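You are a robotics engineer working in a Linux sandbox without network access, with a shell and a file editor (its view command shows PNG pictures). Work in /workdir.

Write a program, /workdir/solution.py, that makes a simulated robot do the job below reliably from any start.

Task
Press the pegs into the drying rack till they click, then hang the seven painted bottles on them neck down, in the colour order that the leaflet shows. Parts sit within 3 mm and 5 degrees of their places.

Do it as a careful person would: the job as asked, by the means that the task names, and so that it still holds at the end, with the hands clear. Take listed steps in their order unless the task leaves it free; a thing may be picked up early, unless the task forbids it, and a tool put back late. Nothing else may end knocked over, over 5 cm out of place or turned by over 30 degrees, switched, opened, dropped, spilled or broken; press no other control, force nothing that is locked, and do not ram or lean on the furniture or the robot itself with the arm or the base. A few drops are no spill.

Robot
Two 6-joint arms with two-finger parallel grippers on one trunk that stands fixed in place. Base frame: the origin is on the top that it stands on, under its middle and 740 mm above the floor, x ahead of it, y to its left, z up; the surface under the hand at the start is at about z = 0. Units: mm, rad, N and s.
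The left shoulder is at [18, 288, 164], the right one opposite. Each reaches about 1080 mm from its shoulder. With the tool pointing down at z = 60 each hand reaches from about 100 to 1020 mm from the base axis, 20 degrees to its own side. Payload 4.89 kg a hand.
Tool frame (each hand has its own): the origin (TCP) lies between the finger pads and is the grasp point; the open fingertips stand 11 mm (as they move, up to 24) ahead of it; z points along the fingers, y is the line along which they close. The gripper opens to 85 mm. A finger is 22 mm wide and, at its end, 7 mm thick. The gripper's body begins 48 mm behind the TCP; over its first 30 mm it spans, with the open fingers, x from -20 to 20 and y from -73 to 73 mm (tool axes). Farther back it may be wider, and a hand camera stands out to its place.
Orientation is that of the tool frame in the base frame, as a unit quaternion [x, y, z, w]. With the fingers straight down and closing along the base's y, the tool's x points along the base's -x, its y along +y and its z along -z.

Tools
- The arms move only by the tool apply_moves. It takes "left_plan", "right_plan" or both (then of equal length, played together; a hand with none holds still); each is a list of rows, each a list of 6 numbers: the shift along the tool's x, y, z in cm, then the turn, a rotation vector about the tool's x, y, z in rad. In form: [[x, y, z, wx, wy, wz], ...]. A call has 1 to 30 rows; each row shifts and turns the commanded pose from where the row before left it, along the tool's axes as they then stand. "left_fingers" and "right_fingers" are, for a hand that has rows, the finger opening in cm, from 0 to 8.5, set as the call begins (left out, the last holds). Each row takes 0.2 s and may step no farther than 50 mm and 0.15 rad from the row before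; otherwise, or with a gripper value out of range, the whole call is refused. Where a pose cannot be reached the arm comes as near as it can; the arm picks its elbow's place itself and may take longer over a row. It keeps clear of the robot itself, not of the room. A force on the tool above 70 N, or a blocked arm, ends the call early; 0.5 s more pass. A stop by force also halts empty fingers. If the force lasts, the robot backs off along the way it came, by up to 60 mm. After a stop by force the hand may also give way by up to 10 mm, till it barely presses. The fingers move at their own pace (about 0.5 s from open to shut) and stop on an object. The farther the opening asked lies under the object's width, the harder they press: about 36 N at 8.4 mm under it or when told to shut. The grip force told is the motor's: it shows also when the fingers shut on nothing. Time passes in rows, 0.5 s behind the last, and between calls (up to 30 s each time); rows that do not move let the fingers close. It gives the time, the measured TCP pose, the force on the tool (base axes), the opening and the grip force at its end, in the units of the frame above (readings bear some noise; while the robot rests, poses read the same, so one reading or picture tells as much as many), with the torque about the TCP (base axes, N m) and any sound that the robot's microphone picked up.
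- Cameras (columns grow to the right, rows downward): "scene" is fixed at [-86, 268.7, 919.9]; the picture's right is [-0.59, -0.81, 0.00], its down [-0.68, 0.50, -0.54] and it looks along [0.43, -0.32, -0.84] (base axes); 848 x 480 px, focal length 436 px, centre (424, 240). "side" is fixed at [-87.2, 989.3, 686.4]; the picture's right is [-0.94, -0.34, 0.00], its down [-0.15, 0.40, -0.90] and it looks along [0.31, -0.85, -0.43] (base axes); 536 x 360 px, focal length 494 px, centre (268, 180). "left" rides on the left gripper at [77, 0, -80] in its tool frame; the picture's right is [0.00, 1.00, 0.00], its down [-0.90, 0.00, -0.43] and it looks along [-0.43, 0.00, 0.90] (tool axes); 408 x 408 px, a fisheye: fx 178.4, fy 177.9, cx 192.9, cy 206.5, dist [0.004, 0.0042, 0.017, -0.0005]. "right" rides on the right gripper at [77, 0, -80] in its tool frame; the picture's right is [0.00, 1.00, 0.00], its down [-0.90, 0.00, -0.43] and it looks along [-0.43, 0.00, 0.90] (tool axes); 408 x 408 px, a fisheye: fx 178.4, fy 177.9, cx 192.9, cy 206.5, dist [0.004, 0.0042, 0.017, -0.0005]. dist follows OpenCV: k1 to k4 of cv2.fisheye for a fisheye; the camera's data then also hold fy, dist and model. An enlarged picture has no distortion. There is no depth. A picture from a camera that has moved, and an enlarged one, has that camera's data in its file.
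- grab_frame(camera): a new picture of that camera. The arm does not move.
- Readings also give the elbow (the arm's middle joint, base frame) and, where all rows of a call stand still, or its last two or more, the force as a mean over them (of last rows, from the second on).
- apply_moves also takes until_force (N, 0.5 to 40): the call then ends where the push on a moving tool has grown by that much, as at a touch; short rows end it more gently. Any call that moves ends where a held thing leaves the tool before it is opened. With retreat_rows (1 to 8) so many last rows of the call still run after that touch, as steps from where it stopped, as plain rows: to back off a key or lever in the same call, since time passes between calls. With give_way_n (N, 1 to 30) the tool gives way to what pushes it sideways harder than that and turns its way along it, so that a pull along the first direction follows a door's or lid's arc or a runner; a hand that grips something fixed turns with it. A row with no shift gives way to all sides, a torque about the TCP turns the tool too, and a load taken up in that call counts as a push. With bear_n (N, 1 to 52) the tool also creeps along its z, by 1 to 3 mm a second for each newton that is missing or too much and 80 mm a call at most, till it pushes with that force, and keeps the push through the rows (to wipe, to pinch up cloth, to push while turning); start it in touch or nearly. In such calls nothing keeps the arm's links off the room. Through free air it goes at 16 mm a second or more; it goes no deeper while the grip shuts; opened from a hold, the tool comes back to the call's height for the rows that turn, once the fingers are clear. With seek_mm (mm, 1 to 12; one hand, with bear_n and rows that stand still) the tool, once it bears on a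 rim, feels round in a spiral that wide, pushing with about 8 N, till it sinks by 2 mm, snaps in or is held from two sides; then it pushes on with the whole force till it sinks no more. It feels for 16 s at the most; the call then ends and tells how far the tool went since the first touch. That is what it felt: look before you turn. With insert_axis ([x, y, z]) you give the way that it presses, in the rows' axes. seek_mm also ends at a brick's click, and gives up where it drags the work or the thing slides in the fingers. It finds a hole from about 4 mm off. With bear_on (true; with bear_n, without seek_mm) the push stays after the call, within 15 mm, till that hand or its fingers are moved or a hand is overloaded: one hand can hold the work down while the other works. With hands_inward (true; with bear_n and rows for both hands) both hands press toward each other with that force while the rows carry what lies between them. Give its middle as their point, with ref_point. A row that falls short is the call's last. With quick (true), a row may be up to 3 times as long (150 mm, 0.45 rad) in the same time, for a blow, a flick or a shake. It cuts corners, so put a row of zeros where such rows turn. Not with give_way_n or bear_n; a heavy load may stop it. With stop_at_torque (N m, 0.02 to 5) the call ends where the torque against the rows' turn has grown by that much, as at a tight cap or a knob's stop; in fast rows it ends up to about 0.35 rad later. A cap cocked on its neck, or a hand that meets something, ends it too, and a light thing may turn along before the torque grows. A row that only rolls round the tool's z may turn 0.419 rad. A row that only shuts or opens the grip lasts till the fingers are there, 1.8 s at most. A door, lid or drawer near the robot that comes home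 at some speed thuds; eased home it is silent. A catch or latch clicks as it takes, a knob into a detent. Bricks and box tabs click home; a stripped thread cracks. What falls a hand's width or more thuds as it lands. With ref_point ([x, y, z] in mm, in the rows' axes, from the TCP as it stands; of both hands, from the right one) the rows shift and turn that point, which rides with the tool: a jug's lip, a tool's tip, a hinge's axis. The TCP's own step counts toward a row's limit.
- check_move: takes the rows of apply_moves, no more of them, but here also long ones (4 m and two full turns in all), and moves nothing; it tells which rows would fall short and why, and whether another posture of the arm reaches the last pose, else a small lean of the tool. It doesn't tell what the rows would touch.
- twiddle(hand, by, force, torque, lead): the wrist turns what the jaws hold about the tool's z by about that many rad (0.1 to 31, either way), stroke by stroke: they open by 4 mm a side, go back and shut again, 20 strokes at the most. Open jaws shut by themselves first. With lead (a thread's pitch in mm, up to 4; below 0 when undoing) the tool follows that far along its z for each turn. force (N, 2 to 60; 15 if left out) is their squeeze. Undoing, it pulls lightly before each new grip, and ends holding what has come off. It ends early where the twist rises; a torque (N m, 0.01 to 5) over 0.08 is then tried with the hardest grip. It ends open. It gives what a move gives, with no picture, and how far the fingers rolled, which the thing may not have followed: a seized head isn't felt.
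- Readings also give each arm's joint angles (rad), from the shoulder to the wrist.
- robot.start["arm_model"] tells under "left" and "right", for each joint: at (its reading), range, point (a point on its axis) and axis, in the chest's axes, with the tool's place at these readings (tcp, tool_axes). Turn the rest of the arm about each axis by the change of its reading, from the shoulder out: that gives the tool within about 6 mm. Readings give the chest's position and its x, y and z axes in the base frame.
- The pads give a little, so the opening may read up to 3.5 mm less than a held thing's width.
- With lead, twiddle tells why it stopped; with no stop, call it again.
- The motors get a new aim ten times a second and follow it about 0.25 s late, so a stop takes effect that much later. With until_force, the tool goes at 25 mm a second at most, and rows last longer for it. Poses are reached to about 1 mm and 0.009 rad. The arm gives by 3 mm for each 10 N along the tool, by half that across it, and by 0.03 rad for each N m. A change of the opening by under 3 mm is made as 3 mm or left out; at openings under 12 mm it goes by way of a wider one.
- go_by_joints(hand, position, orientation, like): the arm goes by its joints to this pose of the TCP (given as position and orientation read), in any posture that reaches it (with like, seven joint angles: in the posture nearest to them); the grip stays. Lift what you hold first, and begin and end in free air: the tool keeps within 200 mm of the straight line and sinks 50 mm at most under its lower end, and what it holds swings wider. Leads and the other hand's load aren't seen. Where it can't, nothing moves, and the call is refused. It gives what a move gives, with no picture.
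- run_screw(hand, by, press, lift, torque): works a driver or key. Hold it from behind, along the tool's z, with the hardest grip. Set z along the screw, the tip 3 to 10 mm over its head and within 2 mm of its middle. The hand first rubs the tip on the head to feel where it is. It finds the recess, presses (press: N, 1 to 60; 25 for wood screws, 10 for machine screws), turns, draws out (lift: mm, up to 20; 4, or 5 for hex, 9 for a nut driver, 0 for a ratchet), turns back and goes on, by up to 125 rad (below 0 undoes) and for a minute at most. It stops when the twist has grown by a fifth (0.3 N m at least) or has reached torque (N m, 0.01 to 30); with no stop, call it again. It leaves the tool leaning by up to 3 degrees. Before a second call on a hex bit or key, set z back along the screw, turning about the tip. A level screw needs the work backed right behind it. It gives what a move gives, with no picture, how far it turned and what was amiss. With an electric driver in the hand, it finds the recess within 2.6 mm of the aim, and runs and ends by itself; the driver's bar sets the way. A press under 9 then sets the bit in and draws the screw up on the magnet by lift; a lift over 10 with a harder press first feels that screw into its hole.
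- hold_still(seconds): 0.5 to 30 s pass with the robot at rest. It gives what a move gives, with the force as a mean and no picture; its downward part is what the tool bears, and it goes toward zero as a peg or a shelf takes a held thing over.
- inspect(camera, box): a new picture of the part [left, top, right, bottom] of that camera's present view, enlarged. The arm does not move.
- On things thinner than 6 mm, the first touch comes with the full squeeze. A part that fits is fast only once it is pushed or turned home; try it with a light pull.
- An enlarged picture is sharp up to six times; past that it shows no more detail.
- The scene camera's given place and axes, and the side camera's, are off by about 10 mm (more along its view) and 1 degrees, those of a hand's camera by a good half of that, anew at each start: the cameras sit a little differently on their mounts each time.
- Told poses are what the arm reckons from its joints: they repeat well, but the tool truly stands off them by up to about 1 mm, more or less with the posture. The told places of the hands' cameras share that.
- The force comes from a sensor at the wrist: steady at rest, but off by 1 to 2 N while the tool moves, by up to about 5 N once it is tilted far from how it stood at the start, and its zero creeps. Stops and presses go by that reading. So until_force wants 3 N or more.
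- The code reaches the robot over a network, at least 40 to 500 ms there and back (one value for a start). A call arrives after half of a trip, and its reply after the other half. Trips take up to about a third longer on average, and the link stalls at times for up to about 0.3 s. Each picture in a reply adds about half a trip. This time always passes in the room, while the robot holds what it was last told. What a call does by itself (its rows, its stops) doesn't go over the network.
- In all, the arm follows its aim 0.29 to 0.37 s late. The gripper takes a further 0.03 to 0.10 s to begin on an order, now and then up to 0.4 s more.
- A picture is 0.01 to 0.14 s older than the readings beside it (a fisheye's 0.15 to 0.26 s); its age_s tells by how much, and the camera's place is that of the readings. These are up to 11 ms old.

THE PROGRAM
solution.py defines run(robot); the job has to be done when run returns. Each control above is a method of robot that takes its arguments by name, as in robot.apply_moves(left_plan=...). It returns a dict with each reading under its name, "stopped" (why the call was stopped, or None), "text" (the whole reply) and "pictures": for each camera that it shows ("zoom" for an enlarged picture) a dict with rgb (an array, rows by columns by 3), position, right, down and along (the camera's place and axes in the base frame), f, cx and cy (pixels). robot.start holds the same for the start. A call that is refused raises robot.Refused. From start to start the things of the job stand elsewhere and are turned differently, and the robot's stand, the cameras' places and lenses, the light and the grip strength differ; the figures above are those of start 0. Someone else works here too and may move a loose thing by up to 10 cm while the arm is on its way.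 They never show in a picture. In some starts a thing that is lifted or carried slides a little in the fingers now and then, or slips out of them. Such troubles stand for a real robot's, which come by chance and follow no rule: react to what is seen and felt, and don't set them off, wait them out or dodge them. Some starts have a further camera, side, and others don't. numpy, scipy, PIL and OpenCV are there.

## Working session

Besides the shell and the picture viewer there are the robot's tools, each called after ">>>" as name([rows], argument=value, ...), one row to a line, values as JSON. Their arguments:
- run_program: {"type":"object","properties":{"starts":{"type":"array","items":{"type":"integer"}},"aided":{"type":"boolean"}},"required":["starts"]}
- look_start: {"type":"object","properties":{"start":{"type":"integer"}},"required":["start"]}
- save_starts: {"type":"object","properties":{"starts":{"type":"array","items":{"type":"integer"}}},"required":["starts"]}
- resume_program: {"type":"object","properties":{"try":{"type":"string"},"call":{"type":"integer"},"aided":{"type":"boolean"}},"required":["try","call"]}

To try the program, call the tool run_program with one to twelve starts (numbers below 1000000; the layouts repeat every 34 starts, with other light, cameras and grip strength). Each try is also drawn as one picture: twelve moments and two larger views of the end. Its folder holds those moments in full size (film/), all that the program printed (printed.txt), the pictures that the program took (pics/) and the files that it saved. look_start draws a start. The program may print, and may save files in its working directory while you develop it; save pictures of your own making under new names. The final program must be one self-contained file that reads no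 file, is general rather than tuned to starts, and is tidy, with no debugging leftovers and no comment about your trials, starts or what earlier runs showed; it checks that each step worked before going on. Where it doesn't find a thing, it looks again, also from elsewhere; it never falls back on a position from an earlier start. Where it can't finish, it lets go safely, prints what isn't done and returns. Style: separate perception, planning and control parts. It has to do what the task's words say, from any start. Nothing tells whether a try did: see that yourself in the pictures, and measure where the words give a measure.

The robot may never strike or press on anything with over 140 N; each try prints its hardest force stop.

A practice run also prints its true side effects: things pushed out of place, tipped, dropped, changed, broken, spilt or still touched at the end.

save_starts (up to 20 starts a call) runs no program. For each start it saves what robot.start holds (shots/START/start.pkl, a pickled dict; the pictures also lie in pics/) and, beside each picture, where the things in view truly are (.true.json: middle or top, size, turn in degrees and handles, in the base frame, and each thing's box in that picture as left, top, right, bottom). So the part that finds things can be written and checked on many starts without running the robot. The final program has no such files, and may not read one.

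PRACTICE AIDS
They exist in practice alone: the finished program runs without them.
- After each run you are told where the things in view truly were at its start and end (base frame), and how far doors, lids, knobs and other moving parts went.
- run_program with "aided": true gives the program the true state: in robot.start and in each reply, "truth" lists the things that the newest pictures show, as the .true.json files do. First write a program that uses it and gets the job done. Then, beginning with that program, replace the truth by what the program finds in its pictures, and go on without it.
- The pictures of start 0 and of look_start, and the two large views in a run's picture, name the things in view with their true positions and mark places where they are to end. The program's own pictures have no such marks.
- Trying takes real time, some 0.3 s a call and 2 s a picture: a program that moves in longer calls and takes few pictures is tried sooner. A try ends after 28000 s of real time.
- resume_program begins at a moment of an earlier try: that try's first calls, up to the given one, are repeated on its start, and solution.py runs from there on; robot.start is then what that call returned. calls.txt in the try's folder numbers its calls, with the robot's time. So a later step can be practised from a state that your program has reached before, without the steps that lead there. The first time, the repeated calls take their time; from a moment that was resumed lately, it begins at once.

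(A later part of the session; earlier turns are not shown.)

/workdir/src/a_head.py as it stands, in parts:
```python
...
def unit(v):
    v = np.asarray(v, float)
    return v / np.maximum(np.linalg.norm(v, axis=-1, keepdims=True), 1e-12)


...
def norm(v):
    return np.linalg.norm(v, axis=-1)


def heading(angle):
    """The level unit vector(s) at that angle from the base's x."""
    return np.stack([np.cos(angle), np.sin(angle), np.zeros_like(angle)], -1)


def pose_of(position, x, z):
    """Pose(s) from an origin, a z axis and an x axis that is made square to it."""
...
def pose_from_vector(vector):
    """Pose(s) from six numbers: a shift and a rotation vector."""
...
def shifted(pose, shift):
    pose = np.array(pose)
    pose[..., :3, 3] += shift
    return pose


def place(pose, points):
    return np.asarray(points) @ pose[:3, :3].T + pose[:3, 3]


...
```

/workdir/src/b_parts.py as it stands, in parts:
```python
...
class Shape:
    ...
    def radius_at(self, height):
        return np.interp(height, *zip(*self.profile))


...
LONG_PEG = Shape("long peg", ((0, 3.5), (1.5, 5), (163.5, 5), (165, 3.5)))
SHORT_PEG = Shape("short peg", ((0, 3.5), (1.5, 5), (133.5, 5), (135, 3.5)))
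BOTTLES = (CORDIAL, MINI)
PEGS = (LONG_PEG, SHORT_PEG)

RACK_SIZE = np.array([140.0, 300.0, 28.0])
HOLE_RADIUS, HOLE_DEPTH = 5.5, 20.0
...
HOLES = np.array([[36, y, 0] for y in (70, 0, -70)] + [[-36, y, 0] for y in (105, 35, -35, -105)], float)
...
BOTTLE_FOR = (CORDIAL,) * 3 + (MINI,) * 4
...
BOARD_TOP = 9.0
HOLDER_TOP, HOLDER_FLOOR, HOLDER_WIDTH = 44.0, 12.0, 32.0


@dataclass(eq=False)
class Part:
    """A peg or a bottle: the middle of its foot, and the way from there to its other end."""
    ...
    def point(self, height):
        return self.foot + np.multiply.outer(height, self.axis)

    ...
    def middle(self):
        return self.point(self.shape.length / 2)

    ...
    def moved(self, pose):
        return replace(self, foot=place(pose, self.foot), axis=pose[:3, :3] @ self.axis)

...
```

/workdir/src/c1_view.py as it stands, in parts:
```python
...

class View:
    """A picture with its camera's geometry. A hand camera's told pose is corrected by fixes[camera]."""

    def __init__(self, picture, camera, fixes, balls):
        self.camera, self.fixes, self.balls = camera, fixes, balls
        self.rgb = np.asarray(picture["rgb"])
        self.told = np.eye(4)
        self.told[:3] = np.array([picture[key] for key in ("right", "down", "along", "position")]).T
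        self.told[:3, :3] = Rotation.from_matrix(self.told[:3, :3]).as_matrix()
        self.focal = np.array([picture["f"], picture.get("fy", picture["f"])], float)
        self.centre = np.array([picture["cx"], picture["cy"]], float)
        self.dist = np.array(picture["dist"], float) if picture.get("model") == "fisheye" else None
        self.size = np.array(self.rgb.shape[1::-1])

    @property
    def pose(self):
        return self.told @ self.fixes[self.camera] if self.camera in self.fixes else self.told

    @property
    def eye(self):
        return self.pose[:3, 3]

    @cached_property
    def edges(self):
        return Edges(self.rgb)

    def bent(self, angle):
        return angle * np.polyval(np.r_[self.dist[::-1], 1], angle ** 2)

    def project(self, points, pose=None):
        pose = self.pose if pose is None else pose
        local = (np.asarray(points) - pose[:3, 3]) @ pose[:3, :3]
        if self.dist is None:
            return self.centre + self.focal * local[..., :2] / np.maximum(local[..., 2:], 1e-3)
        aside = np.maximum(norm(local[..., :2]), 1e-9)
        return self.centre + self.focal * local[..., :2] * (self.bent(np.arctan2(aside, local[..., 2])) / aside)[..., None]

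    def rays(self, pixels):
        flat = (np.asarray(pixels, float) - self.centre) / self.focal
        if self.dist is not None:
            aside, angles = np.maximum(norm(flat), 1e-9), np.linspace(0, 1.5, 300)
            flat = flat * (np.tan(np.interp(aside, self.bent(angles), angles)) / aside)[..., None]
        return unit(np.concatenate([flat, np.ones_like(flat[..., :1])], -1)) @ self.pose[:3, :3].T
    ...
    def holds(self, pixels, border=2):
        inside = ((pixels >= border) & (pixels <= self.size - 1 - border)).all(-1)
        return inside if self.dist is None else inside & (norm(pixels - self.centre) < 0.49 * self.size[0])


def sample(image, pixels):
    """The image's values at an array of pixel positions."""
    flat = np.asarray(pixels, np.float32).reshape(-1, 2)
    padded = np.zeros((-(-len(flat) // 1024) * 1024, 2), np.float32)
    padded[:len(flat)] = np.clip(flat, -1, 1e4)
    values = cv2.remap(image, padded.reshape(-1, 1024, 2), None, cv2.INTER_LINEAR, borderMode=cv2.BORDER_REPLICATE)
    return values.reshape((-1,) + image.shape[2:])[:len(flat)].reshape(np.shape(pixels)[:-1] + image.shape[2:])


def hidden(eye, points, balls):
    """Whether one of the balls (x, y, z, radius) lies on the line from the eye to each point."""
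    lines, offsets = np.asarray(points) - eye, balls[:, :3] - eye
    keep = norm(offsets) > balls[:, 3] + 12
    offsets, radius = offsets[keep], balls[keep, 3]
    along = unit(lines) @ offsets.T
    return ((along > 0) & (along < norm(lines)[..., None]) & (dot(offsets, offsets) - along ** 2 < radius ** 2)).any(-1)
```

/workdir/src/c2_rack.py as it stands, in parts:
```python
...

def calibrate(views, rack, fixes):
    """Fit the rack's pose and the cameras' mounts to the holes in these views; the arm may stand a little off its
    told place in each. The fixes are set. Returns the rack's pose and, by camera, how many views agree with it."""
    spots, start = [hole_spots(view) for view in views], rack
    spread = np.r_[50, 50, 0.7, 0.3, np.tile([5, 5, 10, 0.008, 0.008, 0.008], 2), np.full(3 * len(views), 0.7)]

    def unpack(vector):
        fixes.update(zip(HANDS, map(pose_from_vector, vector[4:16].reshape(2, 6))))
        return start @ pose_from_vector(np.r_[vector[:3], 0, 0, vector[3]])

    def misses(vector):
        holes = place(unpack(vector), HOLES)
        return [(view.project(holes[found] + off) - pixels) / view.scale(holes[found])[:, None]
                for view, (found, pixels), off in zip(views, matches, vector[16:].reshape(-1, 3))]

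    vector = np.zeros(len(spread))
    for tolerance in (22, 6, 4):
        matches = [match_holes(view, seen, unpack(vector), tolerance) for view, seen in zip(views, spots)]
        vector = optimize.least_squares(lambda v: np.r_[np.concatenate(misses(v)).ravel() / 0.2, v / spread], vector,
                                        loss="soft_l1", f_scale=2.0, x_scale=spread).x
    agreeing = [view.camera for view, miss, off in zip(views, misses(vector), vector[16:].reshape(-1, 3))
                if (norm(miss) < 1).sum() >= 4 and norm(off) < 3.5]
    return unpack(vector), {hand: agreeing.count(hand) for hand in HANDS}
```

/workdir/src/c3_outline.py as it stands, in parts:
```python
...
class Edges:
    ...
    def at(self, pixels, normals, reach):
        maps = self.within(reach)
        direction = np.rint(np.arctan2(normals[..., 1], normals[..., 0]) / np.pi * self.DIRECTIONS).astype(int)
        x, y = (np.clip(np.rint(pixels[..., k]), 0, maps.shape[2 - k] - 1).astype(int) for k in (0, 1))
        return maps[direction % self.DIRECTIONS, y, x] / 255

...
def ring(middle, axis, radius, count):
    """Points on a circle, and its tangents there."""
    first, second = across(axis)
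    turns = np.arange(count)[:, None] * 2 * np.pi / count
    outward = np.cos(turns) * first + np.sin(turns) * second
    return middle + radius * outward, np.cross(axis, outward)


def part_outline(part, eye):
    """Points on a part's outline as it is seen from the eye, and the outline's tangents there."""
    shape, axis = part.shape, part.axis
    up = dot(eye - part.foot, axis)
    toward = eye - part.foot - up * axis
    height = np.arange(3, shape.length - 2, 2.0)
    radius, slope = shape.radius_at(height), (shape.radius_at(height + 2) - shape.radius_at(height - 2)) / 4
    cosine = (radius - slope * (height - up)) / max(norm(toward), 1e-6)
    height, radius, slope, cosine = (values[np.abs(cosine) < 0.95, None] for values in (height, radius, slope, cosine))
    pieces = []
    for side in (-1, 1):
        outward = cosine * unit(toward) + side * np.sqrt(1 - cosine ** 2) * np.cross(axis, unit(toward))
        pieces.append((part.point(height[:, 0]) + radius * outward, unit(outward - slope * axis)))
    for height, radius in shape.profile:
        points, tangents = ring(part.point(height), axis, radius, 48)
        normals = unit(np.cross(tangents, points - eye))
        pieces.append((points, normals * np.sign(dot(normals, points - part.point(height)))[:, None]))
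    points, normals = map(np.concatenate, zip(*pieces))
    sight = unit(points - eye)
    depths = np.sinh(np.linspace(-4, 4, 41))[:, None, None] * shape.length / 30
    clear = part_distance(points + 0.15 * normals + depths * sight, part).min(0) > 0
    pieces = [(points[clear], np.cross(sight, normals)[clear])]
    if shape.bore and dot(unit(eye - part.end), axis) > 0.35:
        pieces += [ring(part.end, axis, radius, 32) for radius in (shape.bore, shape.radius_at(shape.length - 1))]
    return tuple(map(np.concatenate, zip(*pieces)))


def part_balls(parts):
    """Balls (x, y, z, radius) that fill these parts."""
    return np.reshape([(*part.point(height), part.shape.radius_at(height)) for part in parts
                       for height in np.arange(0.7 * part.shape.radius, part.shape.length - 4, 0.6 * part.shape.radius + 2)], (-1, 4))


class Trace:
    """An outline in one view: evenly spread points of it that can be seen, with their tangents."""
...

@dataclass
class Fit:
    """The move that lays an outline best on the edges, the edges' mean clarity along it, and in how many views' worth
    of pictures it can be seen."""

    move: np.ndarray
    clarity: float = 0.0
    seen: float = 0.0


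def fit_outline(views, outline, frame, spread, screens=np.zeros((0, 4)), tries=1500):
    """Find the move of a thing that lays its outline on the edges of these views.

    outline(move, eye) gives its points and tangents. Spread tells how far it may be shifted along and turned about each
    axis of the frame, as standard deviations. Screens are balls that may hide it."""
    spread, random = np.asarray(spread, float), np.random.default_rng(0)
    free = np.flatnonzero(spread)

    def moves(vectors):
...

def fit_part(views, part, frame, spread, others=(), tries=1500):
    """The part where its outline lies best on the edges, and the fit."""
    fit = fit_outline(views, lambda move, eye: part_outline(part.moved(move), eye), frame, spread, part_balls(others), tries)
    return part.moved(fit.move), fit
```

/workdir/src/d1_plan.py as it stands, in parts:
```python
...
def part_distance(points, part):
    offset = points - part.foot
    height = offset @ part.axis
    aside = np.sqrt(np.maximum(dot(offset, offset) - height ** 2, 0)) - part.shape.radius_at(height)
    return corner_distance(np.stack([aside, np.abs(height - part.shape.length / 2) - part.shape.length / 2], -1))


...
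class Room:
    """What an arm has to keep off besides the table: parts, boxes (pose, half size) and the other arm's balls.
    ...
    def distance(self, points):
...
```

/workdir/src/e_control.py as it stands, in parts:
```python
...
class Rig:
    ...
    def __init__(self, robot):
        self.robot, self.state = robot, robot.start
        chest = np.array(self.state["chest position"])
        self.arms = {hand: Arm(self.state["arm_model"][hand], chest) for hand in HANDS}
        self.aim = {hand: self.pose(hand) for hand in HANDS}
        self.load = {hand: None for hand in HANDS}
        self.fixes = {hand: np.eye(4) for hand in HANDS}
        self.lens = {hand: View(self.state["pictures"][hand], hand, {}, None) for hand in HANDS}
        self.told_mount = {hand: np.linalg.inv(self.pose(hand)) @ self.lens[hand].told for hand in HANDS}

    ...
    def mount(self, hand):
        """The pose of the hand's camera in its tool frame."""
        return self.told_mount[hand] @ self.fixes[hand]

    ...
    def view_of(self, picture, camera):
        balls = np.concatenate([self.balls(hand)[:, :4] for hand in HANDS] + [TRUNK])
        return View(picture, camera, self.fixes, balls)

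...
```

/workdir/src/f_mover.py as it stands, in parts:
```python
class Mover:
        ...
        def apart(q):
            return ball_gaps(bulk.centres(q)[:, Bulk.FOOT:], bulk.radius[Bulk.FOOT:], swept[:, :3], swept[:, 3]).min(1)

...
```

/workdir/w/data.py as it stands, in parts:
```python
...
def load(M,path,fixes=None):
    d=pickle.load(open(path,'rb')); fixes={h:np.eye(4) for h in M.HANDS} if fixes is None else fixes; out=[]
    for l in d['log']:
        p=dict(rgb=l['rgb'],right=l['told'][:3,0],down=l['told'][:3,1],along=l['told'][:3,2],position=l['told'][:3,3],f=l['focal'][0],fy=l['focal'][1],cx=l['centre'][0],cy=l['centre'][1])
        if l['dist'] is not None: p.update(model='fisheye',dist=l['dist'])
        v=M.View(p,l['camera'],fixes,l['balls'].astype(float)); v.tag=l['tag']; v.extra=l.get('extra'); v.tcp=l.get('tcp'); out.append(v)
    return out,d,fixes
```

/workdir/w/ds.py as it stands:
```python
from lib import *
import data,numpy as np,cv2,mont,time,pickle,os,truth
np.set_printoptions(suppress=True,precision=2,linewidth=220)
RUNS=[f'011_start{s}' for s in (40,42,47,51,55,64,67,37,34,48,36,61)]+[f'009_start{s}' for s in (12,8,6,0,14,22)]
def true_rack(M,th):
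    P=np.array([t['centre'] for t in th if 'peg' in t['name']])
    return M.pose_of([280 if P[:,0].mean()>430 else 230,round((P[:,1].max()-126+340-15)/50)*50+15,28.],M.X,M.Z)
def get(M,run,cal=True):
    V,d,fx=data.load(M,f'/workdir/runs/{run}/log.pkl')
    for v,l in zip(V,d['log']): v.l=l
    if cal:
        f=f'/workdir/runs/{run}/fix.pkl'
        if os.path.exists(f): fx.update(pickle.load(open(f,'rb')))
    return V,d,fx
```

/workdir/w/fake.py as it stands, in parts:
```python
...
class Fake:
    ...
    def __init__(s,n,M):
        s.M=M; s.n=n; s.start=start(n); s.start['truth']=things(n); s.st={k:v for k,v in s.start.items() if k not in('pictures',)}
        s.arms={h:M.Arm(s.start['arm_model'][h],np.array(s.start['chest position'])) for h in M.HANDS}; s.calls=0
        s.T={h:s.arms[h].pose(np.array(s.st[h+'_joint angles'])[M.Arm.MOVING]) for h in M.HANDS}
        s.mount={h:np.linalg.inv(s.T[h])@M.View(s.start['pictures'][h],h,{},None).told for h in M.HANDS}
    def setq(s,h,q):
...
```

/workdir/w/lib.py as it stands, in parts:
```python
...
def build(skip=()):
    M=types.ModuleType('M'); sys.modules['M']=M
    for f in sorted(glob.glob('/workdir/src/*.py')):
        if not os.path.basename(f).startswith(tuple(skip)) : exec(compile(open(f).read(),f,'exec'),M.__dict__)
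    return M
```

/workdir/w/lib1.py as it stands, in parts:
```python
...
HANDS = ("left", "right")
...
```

View /workdir/w/a.png

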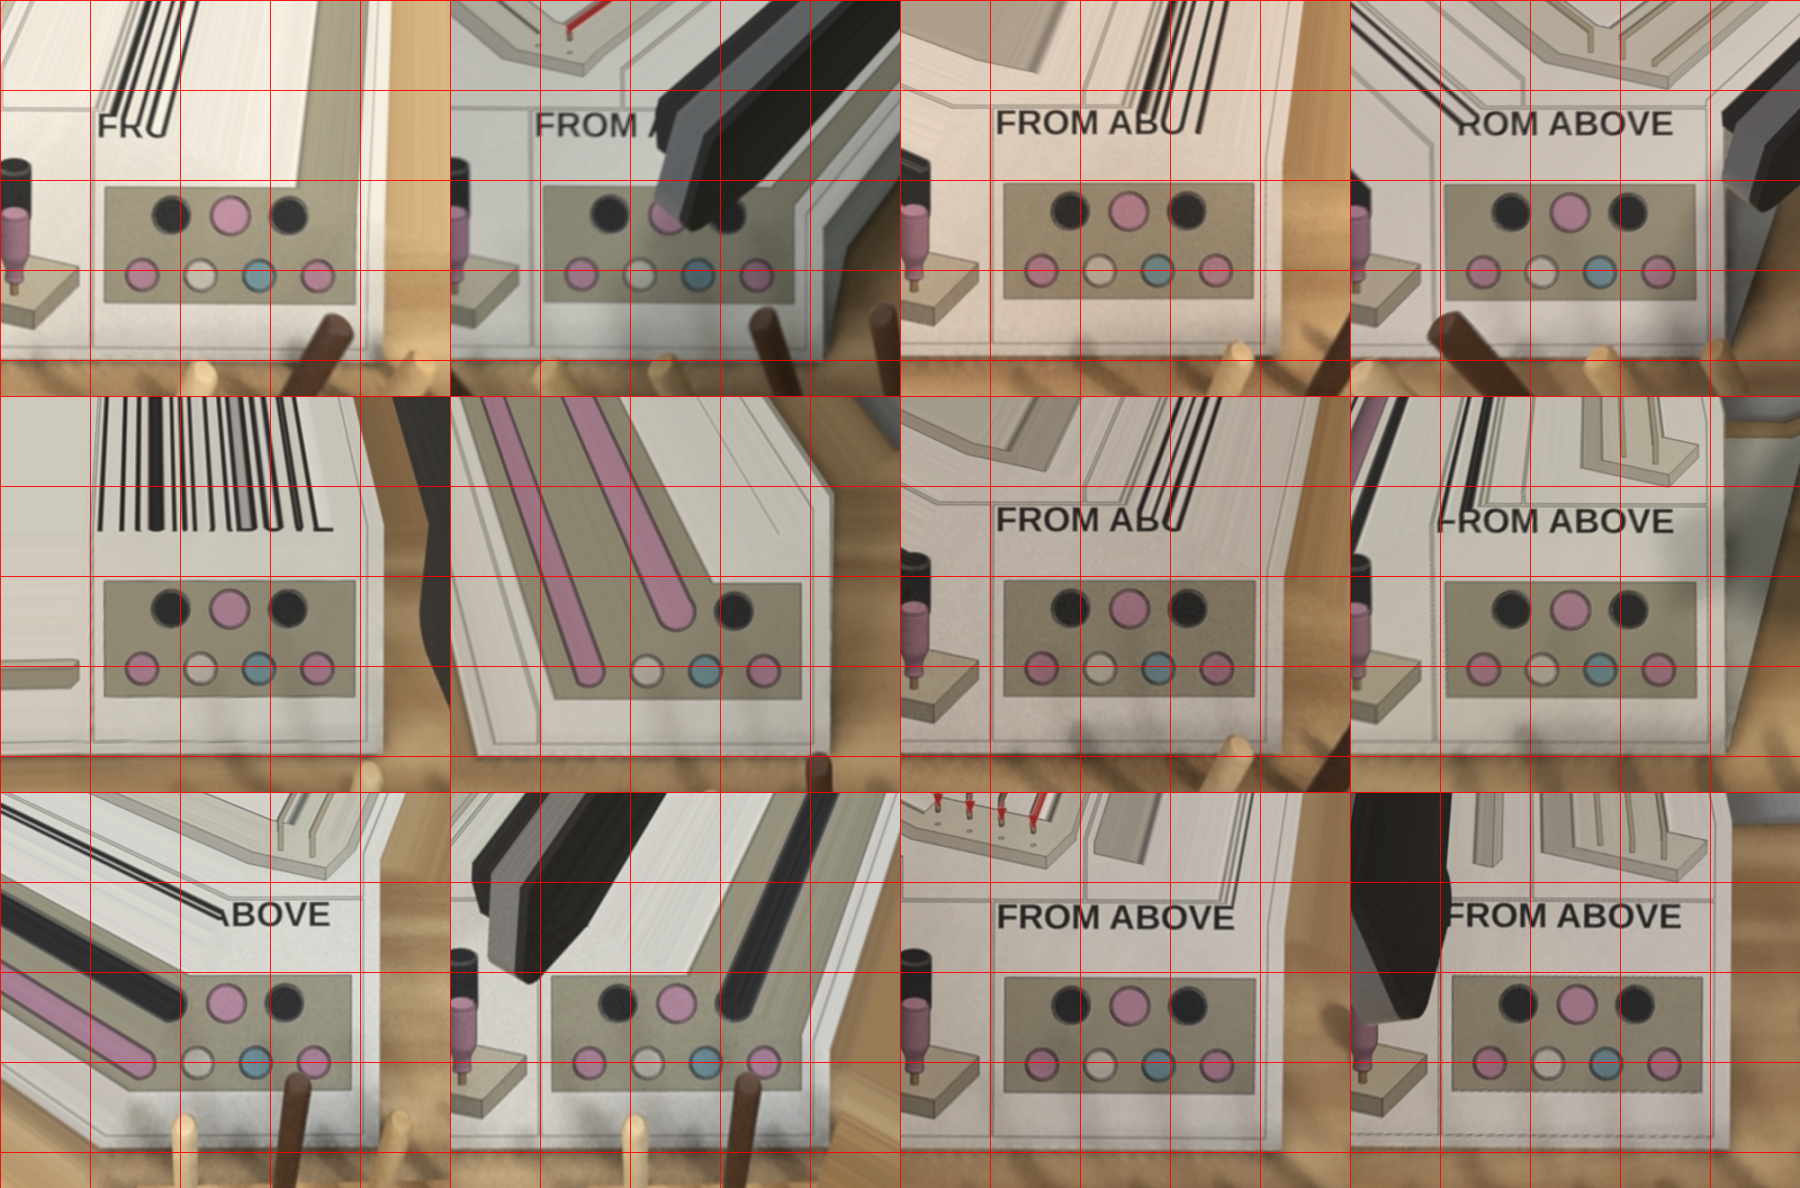

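```bash
cd /workdir; python - <<'E'
import re
s=open('src/c1_view.py').read()
s=s.replace('''class View:
    """A picture with its camera's geometry. A hand camera's told pose is corrected by fixes[camera]."""

    def __init__(self, picture, camera, fixes, balls):
        self.camera, self.fixes, self.balls = camera, fixes, balls
''','''@dataclass
class Trim:
    """What is found out about a camera: how it truly sits on its mount, and its tint as logarithms of red, green, blue."""

    mount: np.ndarray = field(default_factory=lambda: np.eye(4))
    tint: np.ndarray = field(default_factory=lambda: np.zeros(3))


class View:
    """A picture with its camera's geometry, and balls that stand for the robot as it was at that time."""

    def __init__(self, picture, camera, trim, balls):
        self.camera, self.trim, self.balls = camera, trim, balls
''')
s=s.replace('''        return self.told @ self.fixes[self.camera] if self.camera in self.fixes else self.told
''','''        return self.told @ self.trim.mount
''')
s=s.replace('''    def bent(self, angle):''','''    @cached_property
    def paint_depth(self):
        """How many pixels each pixel lies within what is neither wood nor the green mat; below 0 outside."""
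        red, green, blue = np.moveaxis(self.tones(cv2.blur(self.rgb, (3, 3))), -1, 0)
        paint = ((blue - red > -0.28) & (red + blue - 2 * green > -0.28)).astype(np.uint8)
        for step, width in ((cv2.MORPH_OPEN, 3), (cv2.MORPH_CLOSE, 9)):
            paint = cv2.morphologyEx(paint, step, cv2.getStructuringElement(cv2.MORPH_ELLIPSE, (width, width)))
        return np.clip(cv2.distanceTransform(paint, cv2.DIST_L2, 5) - cv2.distanceTransform(1 - paint, cv2.DIST_L2, 5), -500, 500)

    def tones(self, rgb):
        return np.log(rgb + 10.0) - self.trim.tint

    def bent(self, angle):''')
s=s.replace('''

def sample(image''','''
    def shows(self, points, screens=NO_BALLS):
        """Whether each point is in the picture, with neither the robot nor one of these balls in front of it."""
        shown = np.array(self.holds(self.project(points)))
        shown[shown] = ~hidden(self.eye, np.asarray(points)[shown], np.r_[self.balls, screens])
        return shown


def sample(image''')
s=s.replace('''    padded = np.zeros((-(-len(flat) // 1024) * 1024, 2), np.float32)''','''    padded = np.zeros(((len(flat) // 1024 + 1) * 1024, 2), np.float32)''')
s=s.replace('''@dataclass
class Trim''','''NO_BALLS = np.zeros((0, 4))


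@dataclass
class Trim''')
open('src/c1_view.py','w').write(s)

s=open('src/c2_rack.py').read()
s=s.replace('def calibrate(views, rack, fixes):','def calibrate(views, rack, trims):').replace('The fixes are set.','The trims are set.')
s=s.replace('''        fixes.update(zip(HANDS, map(pose_from_vector, vector[4:16].reshape(2, 6))))
''','''        trims["left"].mount, trims["right"].mount = pose_from_vector(vector[4:16].reshape(2, 6))
''')
s+='''

def rack_tint(views, rack):
    """A camera's tint, from how the rack's cream top looks in its views."""
    points = place(rack, np.array(list(itertools.product((-55, 0, 55), range(-125, 126, 10), [0]))))
    rgb = np.concatenate([sample(view.rgb, view.project(points[view.shows(points)])) for view in views])
    tones = np.log(rgb + 10.0) - np.log(RACK_COLOUR + 10.0)
    unclipped = tones[rgb.max(1) < 250]
    cast = np.median(unclipped - unclipped.mean(1, keepdims=True), 0) if len(unclipped) > 20 else np.zeros(3)
    return cast + np.median(tones.mean(1))
'''
open('src/c2_rack.py','w').write(s)

s=open('src/b_parts.py').read()
s=s.replace('RACK_SIZE = np.array([140.0, 300.0, 28.0])','RACK_SIZE, RACK_COLOUR = np.array([140.0, 300.0, 28.0]), np.array([215, 205, 186])')
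s=s.replace('''HOLDER_TOP, HOLDER_FLOOR, HOLDER_WIDTH = 44.0, 12.0, 32.0
''','''HOLDER_TOP, HOLDER_FLOOR, HOLDER_WIDTH = 44.0, 12.0, 32.0
# The leaflet leans back. Its plan of the rack, drawn to a scale, lies so far up it and to the right of its middle.
LEAFLET_LEAN, LEAFLET_SIZE = 0.54, np.array([310.0, 420.0])
PLAN_SCALE, PLAN_UP, PLAN_RIGHT = 0.465, 64.5, 126.0
''')
open('src/b_parts.py','w').write(s)

s=open('src/c3_outline.py').read()
s=s.replace('''def part_outline(part, eye):
    """Points on a part's outline as it is seen from the eye, and the outline's tangents there."""''','''def part_outline(part, eye, floor=-np.inf):
    """Points on a part's outline above the floor as it is seen from the eye, and the outline's tangents there."""''')
s=s.replace('''part).min(0) > 0
''','''part).min(0) > 0
    clear &= points[:, 2] > floor
''')
s=s.replace('screens=np.zeros((0, 4))','screens=NO_BALLS')
s=s.replace('''def fit_part(views, part, frame, spread, others=(), tries=1500):
    """The part where its outline lies best on the edges, and the fit."""
    fit = fit_outline(views, lambda move, eye: part_outline(part.moved(move), eye), frame, spread, part_balls(others), tries)
''','''def fit_part(views, part, frame, spread, others=(), floor=-np.inf, tries=1500):
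    """The part where its outline lies best on the edges, and the fit."""
    fit = fit_outline(views, lambda move, eye: part_outline(part.moved(move), eye, floor), frame, spread,
                      part_balls([other for other in others if other is not part]), tries)
''')
open('src/c3_outline.py','w').write(s)

s=open('src/e_control.py').read()
s=s.replace("self.fixes = {hand: np.eye(4) for hand in HANDS}","self.trims = {hand: Trim() for hand in HANDS}")
s=s.replace('hand, {}, None)','hand, Trim(), NO_BALLS)').replace("@ self.fixes[hand]","@ self.trims[hand].mount").replace("View(picture, camera, self.fixes, balls)","View(picture, camera, self.trims[camera], balls)")
open('src/e_control.py','w').write(s)

s=open('w/data.py').read()
s=s.replace("fixes={h:np.eye(4) for h in M.HANDS} if","fixes={h:M.Trim() for h in M.HANDS} if").replace("l['camera'],fixes,","l['camera'],fixes[l['camera']],")
open('w/data.py','w').write(s)
s=open('w/ds.py').read()
s=s.replace("        if os.path.exists(f): fx.update(pickle.load(open(f,'rb')))","""        if os.path.exists(f):
            for h,m in pickle.load(open(f,'rb')).items(): fx[h].mount=m; fx[h].tint=M.rack_tint([v for v in V if v.tag=='cal' and v.camera==h],true_rack(M,d['truth']))""")
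s+='''
def truth_parts(M,th):
    src=open('/workdir/w/task_truth.py').read(); exec(src[:src.index('class Scout')],M.__dict__)
    return [p for p in map(M.part_of,th) if p is not None]
def draw(M,v,parts,col=(0,255,0),im=None):
    im=v.rgb[...,::-1].copy() if im is None else im
    for p in parts:
        if not v.holds(v.project(p.point(np.linspace(0,p.shape.length,4)))).any(): continue
        tr=M.Trace(v,*M.part_outline(p,v.eye),np.zeros((0,4)))
        for q in v.project(tr.points): cv2.circle(im,tuple(int(x) for x in q.round()),1,col,-1)
    return im
'''
open('w/ds.py','w').write(s)
s=open('w/fake.py').read().replace("h,{},None)","h,M.Trim(),None)"); open('w/fake.py','w').write(s)
E
cat > src/c4_find.py <<'E'


# ======================================================================================
# Perception: finding the parts and reading the leaflet
# ======================================================================================

TABLE_X, TABLE_Y = (-40.0, 680.0), (-780.0, 680.0)


def level_grid(step, height):
    return np.stack(np.meshgrid(np.arange(*TABLE_X, step), np.arange(*TABLE_Y, step), [height], indexing="ij"), -1)[:, :, 0]


def sweep(views, places, outline, reach):
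    """For each place, the mean clarity of the edges within so many mm of an outline that is set there.
    outline(places, eye) gives points and tangents, as arrays of places by points."""
    total, weight = np.zeros((2,) + places.shape[:-1])
    for view in views:
        shown = view.shows(places)
        if shown.any():
            points, tangents = outline(places[shown], view.eye)
            pixels = view.project(points)
            ahead, scale = view.project(points + tangents) - pixels, np.median(view.scale(places[shown]))
            counts = view.holds(pixels) * np.clip(4 * norm(ahead) / scale - 0.6, 0, 1)
            total[shown] += (counts * view.edges.at(pixels, ahead[..., ::-1] * [1, -1], reach * scale)).mean(-1)
            weight[shown] += counts.mean(-1)
    return total / (weight + 0.3)


def peg_sides(axis, heights):
    """The outline, for a sweep, of a peg's two sides at these distances along its axis."""

    def outline(places, eye):
        points = places[:, None] + np.multiply.outer(heights, axis)
        aside = LONG_PEG.radius * unit(np.cross(axis, eye - points))
        return np.concatenate([points - aside, points + aside], 1), axis

    return outline


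def best_apart(places, worth, least, spacing, count):
    """The indices of the best places that are worth at least so much and lie that far apart."""
    left, chosen = np.flatnonzero(worth >= least), []
    while len(left) and len(chosen) < count:
        chosen.append(left[np.argmax(worth[left])])
        left = left[norm(places[left] - places[chosen[-1]]) > spacing]
    return chosen


def views_of(views, points, count=5):
    """The views that show most of these points, one from each standpoint."""
    chosen = []
    shares = [view.shows(points).mean() - norm(view.project(points.mean(0)) / view.size - 0.5) / 100 for view in views]
    for index in np.argsort(shares)[::-1]:
        if shares[index] > 0.3 and all(norm(views[index].eye - view.eye) > 5 for view in chosen):
            chosen.append(views[index])
    return chosen[:count]


def colour_at(views, points, screens=NO_BALLS):
    """The name of the paint at these points, or "" if too few of them can be seen."""
    tones = [view.tones(sample(view.rgb, view.project(points[view.shows(points, screens)]))) for view in views]
    red, green, blue = np.concatenate(tones + [np.zeros((0, 3))]).T
    if len(red) < len(points) / 3:
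        return ""
    pink, azure = np.mean((red + blue - 2 * green > 0.17) & (red > green + 0.08)), np.mean((blue > red + 0.1) & (green > red + 0.08))
    if max(pink, azure) > 0.25:
        return "pink" if pink > azure else "blue"
    return "white" if np.median(green) > np.log(100) else "black"


def paint_of(views, bottle, others):
    """A bottle's colour, taken mostly from its shoulder, where it has no label."""
    ring_points = [ring(bottle.point(height), bottle.axis, 0.6 * bottle.shape.radius_at(height), 8)[0]
                   for height in bottle.shape.length * np.array([0.12, 0.3, 0.5, 0.58, 0.64, 0.7, 0.76])]
    return colour_at(views, np.concatenate(ring_points), part_balls([other for other in others if other is not bottle]))


def level_frame(part):
    """An upright frame at a part's middle; its x runs along a part that lies."""
    return pose_of(part.middle, part.axis if part.lying else X, Z)


def in_holder(part):
    return part.shape in PEGS and not part.lying


def refit(views, part, shift, others=(), rise=0.7, tries=1500):
    """Fit a part that rests on the table and may be off by about so much sideways and in height."""
    turns = [0, rise / 100, shift / 45] if part.lying else [0.004, 0.004, 0]
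    return fit_part(views_of(views, part.point(np.linspace(0.2, 1, 5) * part.shape.length)), part, level_frame(part),
                    [shift, shift, rise, *turns], others, HOLDER_TOP if in_holder(part) else -np.inf, tries)


def overlap(one, two):
    return part_distance(one.point(np.linspace(0.15, 0.85, 8) * one.shape.length), two).min() < 0.5 * one.shape.radius


def clearest(fitted, known, least):
    """Of these (part, fit) pairs, the parts that are clearly seen and lie neither in a clearer one nor in a known one."""
    kept = []
    for part, fit in sorted(fitted, key=lambda pair: -pair[1].clarity):
        if fit.clarity > least and fit.seen > 0.7 and not any(overlap(part, other) for other in [*known, *kept]):
            kept.append(part)
    return kept


def find_standing_pegs(views, room):
    """The pegs that stand in the holder, the clearest first."""
    places = level_grid(2, 100.0).reshape(-1, 3)
    places = places[room.distance(places) > 12]
    worth = sweep(views, places, peg_sides(Z, np.arange(-45, 45, 12)), 1.2)
    fitted = []
    for spot in places[best_apart(places, worth, 0.35, 14, 14)]:
        upper = sweep(views, spot[None], peg_sides(Z, HOLDER_FLOOR - spot[2] + np.arange(142, 163, 2)), 1.5)[0]
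        fitted.append(refit(views, Part(LONG_PEG if upper > 0.45 else SHORT_PEG, np.r_[spot[:2], HOLDER_FLOOR], Z), 2, tries=300))
        fitted[-1][1].dbg=(worth[norm(places-spot).argmin()],upper)
    return fitted


def thickness(views, points):
    """How many mm each point lies within painted things, in the view in which that is least."""
    least = np.full(points.shape[:-1], np.inf)
    for view in views:
        shown = view.shows(points)
        least[shown] = np.minimum(least[shown], sample(view.paint_depth, view.project(points[shown])) / view.scale(points[shown]))
    return np.where(np.isfinite(least), least, 0)


def bottle_guesses(views, room):
    """Bottles, standing and lying, that would fill the painted things in these views."""
    step, level = 4.0, BOARD_TOP / 2
    grid = level_grid(step, 26.0)
    plane = thickness(views, grid).astype(np.float32)
    seeds = grid[(plane > 9) & (plane < 36) & (room.distance(grid) > 10)]
    guesses = []
    for shape in BOTTLES if len(seeds) else ():
        heights = np.linspace(-0.08, 1.08, 12) * shape.length
        wanted = -part_distance(np.multiply.outer(heights, Z), Part(shape, 0 * Z, Z))

        def worth(found):
            return -np.nanmean(np.clip(wanted - found, 0, 15) + 0.4 * np.clip(found - wanted, 0, 10), -1)

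        feet = seeds * [1, 1, 0] + level * Z
        worths = worth(np.where(heights > 15, thickness(views, feet[:, None] + heights[:, None] * Z), np.nan))
        guesses += [(worths[i], Part(shape, feet[i], Z)) for i in best_apart(feet, worths, -4.5, 20, 14)]
        axes = np.repeat(heading(np.arange(36) * np.pi / 18), len(seeds), 0)
        feet = np.tile(feet, (36, 1)) + shape.radius * Z - 0.3 * shape.length * axes
        points = feet[:, None] + heights[:, None] * axes[:, None]
        worths = worth(sample(plane, (points - grid[0, 0])[..., [1, 0]] / step))
        guesses += [(worths[i], Part(shape, feet[i], axes[i]))
                    for i in best_apart(np.c_[points[:, 0], points[:, -1]], worths, -4.5, 45, 14)]
    return guesses


def plan_outline(plan):
    """Points and tangents of the leaflet's plan of the rack: its frame, and a disc for each bottle."""
    pieces = [ring(hole, Z, shape.radius, 12) for hole, shape in zip(HOLES, BOTTLE_FOR)]
    for side, (way, out, half, length) in itertools.product((-1, 1), ((X, Y, 150, 55), (Y, X, 70, 135))):
        points = side * half * out + np.arange(-length, length + 1, 22.5)[:, None] * way
        pieces.append((points, np.tile(way, (len(points), 1))))
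    points, tangents = map(np.concatenate, zip(*pieces))
    return place(plan, PLAN_SCALE * points), tangents @ plan[:3, :3].T


def find_plan(views, screens=NO_BALLS):
    """The pose of the leaflet's plan of the rack, with its axes as those of the rack that it shows, or None."""
    up = np.sin(LEAFLET_LEAN) * X + np.cos(LEAFLET_LEAN) * Z
    places = level_grid(4, PLAN_UP * up[2]).reshape(-1, 3)
    places = places[places[:, 0] > 350]
    points, tangents = plan_outline(pose_of(0 * Z, up, np.cross(up, Y)))
    worth = sweep(views, places, lambda places, eye: (places[:, None] + points[::2], tangents[::2]), 2.5)
    found = []
    for spot in places[best_apart(places, worth, 0.3, 20, 3)]:
        plan = pose_of(spot, up, np.cross(up, Y))
        fit = fit_outline(views_of(views, place(plan, PLAN_SCALE * HOLES)), lambda move, eye: plan_outline(move @ plan),
                          pose_of(spot, X, Z), [4, 4, 1, 0, 0.005, 0.06], screens)
        found.append((fit.clarity, fit.move @ plan))
    return found


def read_plan(views, plan, screens):
    """The colour of each disc of the plan; "" where it is not seen."""
    return [colour_at(views, place(plan, PLAN_SCALE * np.concatenate([ring(hole, Z, radius, 8)[0] for radius in (4, 11)])), screens)
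            for hole in HOLES]
E
cd w; cat > p4.py <<'E'
from ds import *
import sys
M=build()
for run in RUNS[int(sys.argv[1]):int(sys.argv[2])]:
    V,d,fx=get(M,run); T=[v for v in V if v.tag=='tile']; rack=true_rack(M,d['truth']); P=truth_parts(M,d['truth'])
    room=M.Room([],[(M.shifted(rack,-14*M.Z),M.RACK_SIZE/2)])
    t=time.time(); [v.edges for v in T]; t0=time.time()-t
    t=time.time(); F=M.find_standing_pegs(T,room); t1=time.time()-t
    o=[]
    for p,f in F:
        q=min(P,key=lambda q:M.norm((q.foot-p.foot)[:2])); e=M.norm((q.foot-p.foot)[:2])
        o.append(f"{p.shape.name[0]}{q.shape.name[0] if e<5 else '-'} {e:.1f} w{f.dbg[0]:.2f} u{f.dbg[1]:.2f} c{f.clarity:.2f}")
    t=time.time(); pl=M.find_plan(T); t2=time.time()-t
    L=[t for t in d['truth'] if 'drying rack leaflet' in t['name']][0]
    c,plan=max(pl,key=lambda x:x[0]); left=plan[:3,1]; cen=plan[:3,3]+126*left+63*np.cross(left,M.Z)
    print(run,f'{t0:.1f} {t1:.1f} {t2:.1f}',[round(x[0],2) for x in pl],cen[:2]-L['centre'][:2],round(np.degrees(np.arctan2(-left[0],left[1]))-L['yaw']-90,1),''.join(c[:3]+' ' for c in M.read_plan(T,plan,M.part_balls(P))))
    print('   ','; '.join(o[:9]),flush=True)
E
python p4.py 0 9 > /tmp/o1 2>&1 & python p4.py 9 18 > /tmp/o2 2>&1; wait; cat /tmp/o1 /tmp/o2
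```

```text
011_start40 0.5 6.1 1.8 [np.float64(0.68), np.float64(0.51), np.float64(0.51)] [-0.35 -0.97] -0.3 bla pin bla pin whi blu pin 
    ll 1.2 w0.79 u0.79 c0.92; ll 0.9 w0.76 u0.78 c0.88; ll 0.8 w0.72 u0.91 c0.89; ss 1.1 w0.69 u0.08 c0.74; ss 1.3 w0.68 u0.11 c0.66; s- 519.4 w0.68 u0.00 c0.75; l- 441.6 w0.67 u0.63 c0.62; s- 503.4 w0.67 u0.19 c0.73; s- 535.3 w0.66 u0.00 c0.82
011_start42 0.4 6.8 1.8 [np.float64(0.72), np.float64(0.52), np.float64(0.51)] [ 1.1  -0.16] 0.3 bla pin bla pin whi blu pin 
    ll 1.0 w0.84 u0.90 c0.90; ll 0.9 w0.83 u0.92 c0.87; ll 0.4 w0.80 u0.80 c0.88; ss 1.1 w0.72 u0.21 c0.66; ss 0.9 w0.70 u0.24 c0.65; s- 130.0 w0.67 u0.00 c0.51; l- 557.1 w0.67 u0.61 c0.73; l- 522.1 w0.66 u0.63 c0.65; s- 588.4 w0.66 u0.00 c0.76
011_start47 0.4 6.8 1.6 [np.float64(0.89), np.float64(0.61), np.float64(0.61)] [ 0.73 -1.19] -0.1 bla pin bla pin whi blu pin 
    ll 0.7 w0.84 u0.74 c0.84; ll 1.1 w0.79 u0.72 c0.81; ll 1.2 w0.75 u0.82 c0.80; ss 0.3 w0.69 u0.23 c0.72; ss 0.8 w0.68 u0.19 c0.75; ss 0.8 w0.68 u0.21 c0.60; l- 489.6 w0.66 u0.59 c0.65; l- 505.1 w0.65 u0.53 c0.61; s- 575.1 w0.64 u0.00 c0.77
011_start51 0.4 6.7 2.0 [np.float64(0.83), np.float64(0.58), np.float64(0.58)] [0.05 0.91] -0.1 bla pin bla pin whi blu pin 
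    ll 0.2 w0.82 u0.82 c0.90; ll 0.9 w0.80 u0.79 c0.84; ll 0.8 w0.79 u0.81 c0.81; ss 0.2 w0.76 u0.16 c0.78; ss 0.9 w0.67 u0.19 c0.61; s- 592.6 w0.67 u0.00 c0.74; l- 575.0 w0.67 u0.52 c0.73; l- 509.0 w0.66 u0.66 c0.65; l- 536.1 w0.65 u0.59 c0.62
011_start55 0.5 5.5 1.5 [np.float64(0.73), np.float64(0.5), np.float64(0.55)] [0.89 0.59] 0.4 bla pin bla pin whi blu pin 
    ll 0.6 w0.86 u0.83 c0.91; ll 0.9 w0.84 u0.90 c0.93; ll 0.8 w0.77 u0.79 c0.91; l- 653.3 w0.70 u0.65 c0.59; s- 21.1 w0.68 u0.17 c0.54; ss 0.9 w0.68 u0.01 c0.66; s- 12.3 w0.67 u0.11 c0.59; s- 17.1 w0.67 u0.11 c0.65; l- 679.0 w0.66 u0.62 c0.50
011_start64 0.4 6.4 1.7 [np.float64(0.81), np.float64(0.58), np.float64(0.58)] [ 0.95 -1.57] -0.3 bla pin bla pin whi blu pin 
    ll 0.6 w0.84 u0.72 c0.84; ll 0.8 w0.75 u0.80 c0.77; ss 0.9 w0.70 u0.20 c0.77; ss 0.3 w0.70 u0.17 c0.71; ss 0.8 w0.70 u0.28 c0.70; ll 0.8 w0.69 u0.63 c0.69; s- 640.7 w0.65 u0.33 c0.45; s- 808.4 w0.63 u0.34 c0.63; s- 410.7 w0.61 u0.41 c0.37
011_start67 0.6 6.1 1.9 [np.float64(0.81), np.float64(0.57), np.float64(0.53)] [ 0.4  -0.07] -0.1 bla pin bla pin whi blu pin 
    ll 0.6 w0.77 u0.87 c0.88; ll 1.0 w0.75 u0.74 c0.85; ss 0.7 w0.73 u0.18 c0.73; ll 1.1 w0.68 u0.76 c0.83; s- 905.2 w0.61 u0.00 c0.84; ss 0.8 w0.60 u0.18 c0.75; s- 811.2 w0.58 u0.42 c0.61; s- 710.7 w0.58 u0.03 c0.44; l- 851.4 w0.57 u0.58 c0.64
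011_start37 0.4 3.7 1.1 [np.float64(0.93), np.float64(0.64), np.float64(0.56)] [0.73 0.78] 0.1 bla pin bla pin whi blu pin 
    ll 0.5 w0.73 u0.62 c0.82; l- 670.1 w0.72 u0.72 c0.64; l- 642.9 w0.72 u0.72 c0.68; ll 0.4 w0.71 u0.83 c0.80; ll 0.7 w0.68 u0.87 c0.80; ss 1.0 w0.66 u0.14 c0.69; ss 0.6 w0.65 u0.23 c0.71; s- 449.2 w0.59 u0.14 c0.61; ss 1.0 w0.57 u0.11 c0.69
011_start34 0.4 3.0 1.1 [np.float64(0.81), np.float64(0.57), np.float64(0.59)] [1.21 0.65] 0.1 bla pin bla pin whi blu pin 
    ll 1.9 w0.72 u0.81 c0.71; ll 1.4 w0.69 u0.77 c0.81; ss 1.4 w0.62 u0.25 c0.67; ss 1.7 w0.60 u0.14 c0.66; s- 670.8 w0.58 u0.00 c0.53; s- 617.0 w0.58 u0.00 c0.75; ll 1.3 w0.57 u0.84 c0.71; ss 1.2 w0.56 u0.26 c0.66; s- 18.0 w0.54 u0.17 c0.49
011_start48 0.5 6.1 1.7 [np.float64(0.82), np.float64(0.66), np.float64(0.56)] [-0.58 -1.44] 0.3 bla pin bla pin whi blu pin 
    ll 1.1 w0.86 u0.81 c0.88; ll 1.1 w0.84 u0.89 c0.91; ll 1.3 w0.76 u0.85 c0.87; l- 633.0 w0.70 u0.64 c0.55; l- 661.2 w0.68 u0.61 c0.53; s- 133.8 w0.68 u0.06 c0.58; s- 21.4 w0.67 u0.05 c0.55; ss 4.9 w0.67 u0.03 c0.54; s- 17.6 w0.66 u0.04 c0.64
011_start36 0.4 7.1 1.6 [np.float64(0.85), np.float64(0.56), np.float64(0.59)] [0.71 1.64] 0.1 bla pin bla pin whi blu pin 
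    ll 0.8 w0.82 u0.90 c0.88; ll 0.8 w0.78 u0.90 c0.89; ll 0.4 w0.77 u0.82 c0.88; ss 1.1 w0.73 u0.20 c0.80; ss 0.8 w0.70 u0.09 c0.75; ss 0.7 w0.67 u0.23 c0.69; s- 492.7 w0.62 u0.00 c0.63; l- 468.8 w0.62 u0.53 c0.65; l- 450.9 w0.62 u0.59 c0.62
011_start61 0.5 6.8 1.7 [np.float64(0.78), np.float64(0.65), np.float64(0.56)] [ 1.55 -0.17] -0.5 bla pin bla pin whi blu pin 
    ll 1.0 w0.81 u0.74 c0.87; ss 0.8 w0.80 u0.23 c0.79; ll 0.7 w0.80 u0.87 c0.88; ll 0.5 w0.76 u0.87 c0.86; ss 0.8 w0.73 u0.19 c0.79; ss 1.0 w0.71 u0.20 c0.78; ss 0.8 w0.68 u0.15 c0.73; l- 493.0 w0.66 u0.60 c0.63; l- 475.6 w0.65 u0.61 c0.65
009_start12 0.4 5.0 1.1 [np.float64(0.9), np.float64(0.7), np.float64(0.68)] [-1.17  1.97] -0.2 bla pin bla pin whi blu pin 
    s- 119.9 w0.86 u0.00 c0.92; s- 136.2 w0.84 u0.00 c0.97; l- 104.1 w0.81 u0.83 c0.87; s- 11.3 w0.80 u0.13 c0.64; s- 152.1 w0.80 u0.00 c0.99; l- 88.1 w0.74 u0.87 c0.73; ll 1.9 w0.74 u0.75 c0.91; l- 64.1 w0.72 u0.78 c0.49; ss 1.7 w0.72 u0.14 c0.75
009_start8 0.3 3.9 1.1 [np.float64(0.78), np.float64(0.58), np.float64(0.71)] [ 1.4  -0.82] 0.3 bla pin bla pin whi blu pin 
    ll 1.6 w0.85 u0.76 c0.96; s- 20.8 w0.75 u0.02 c0.83; ll 1.2 w0.74 u0.73 c0.89; ss 1.6 w0.70 u0.12 c0.74; ll 1.2 w0.70 u0.72 c0.93; s- 65.3 w0.68 u0.39 c0.49; s- 535.9 w0.67 u0.13 c0.68; ss 1.5 w0.67 u0.25 c0.78; l- 479.7 w0.66 u0.63 c0.63
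009_start6 0.4 4.1 1.2 [np.float64(0.77), np.float64(0.61), np.float64(0.59)] [1.6  1.36] -1.0 bla pin bla pin whi blu pin 
    ll 1.1 w0.81 u0.84 c0.89; s- 12.1 w0.78 u0.23 c0.81; s- 143.2 w0.75 u0.00 c0.86; ll 1.8 w0.74 u0.72 c0.85; s- 281.9 w0.73 u0.36 c0.75; s- 319.4 w0.69 u0.00 c0.93; l- 270.8 w0.68 u0.58 c0.60; ss 1.0 w0.65 u0.01 c0.86; ss 0.4 w0.65 u0.13 c0.74
009_start0 0.4 4.9 1.2 [np.float64(0.72), np.float64(0.64), np.float64(0.51)] [ 1.06 -0.52] -0.1 bla pin bla pin whi blu pin 
    ll 1.1 w0.82 u0.84 c0.89; l- 46.3 w0.78 u0.46 c0.71; ss 1.0 w0.75 u0.22 c0.76; ll 0.8 w0.74 u0.76 c0.86; l- 45.0 w0.71 u0.79 c0.70; s- 17.5 w0.71 u0.11 c0.81; s- 21.9 w0.63 u0.15 c0.54; s- 148.9 w0.62 u0.00 c0.80; s- 12.0 w0.62 u0.12 c0.87
009_start14 0.3 4.4 1.1 [np.float64(0.97), np.float64(0.55), np.float64(0.69)] [-0.42 -1.14] -0.1 bla pin bla pin whi blu pin 
    ll 2.0 w0.84 u0.77 c0.93; s- 12.6 w0.79 u0.15 c0.60; ll 2.5 w0.77 u0.74 c0.90; ll 2.1 w0.77 u0.82 c0.91; s- 485.4 w0.68 u0.00 c0.00; ss 1.9 w0.67 u0.10 c0.87; s- 13.9 w0.65 u0.05 c0.67; s- 478.9 w0.62 u0.00 c0.58; ss 2.0 w0.62 u0.08 c0.74
009_start22 0.3 3.8 1.2 [np.float64(0.61), np.float64(0.45), np.float64(0.39)] [ 1.06 -0.57] -0.3 bla pin bla pin whi blu pin 
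    s- 14.7 w0.81 u0.02 c0.94; ll 0.4 w0.80 u0.85 c0.94; ll 1.1 w0.78 u0.76 c0.89; ss 1.2 w0.72 u0.10 c0.75; ll 1.4 w0.72 u0.85 c0.90; l- 408.9 w0.69 u0.52 c0.70; s- 21.7 w0.68 u0.04 c0.69; l- 362.2 w0.68 u0.64 c0.66; s- 432.2 w0.66 u0.34 c0.69
```

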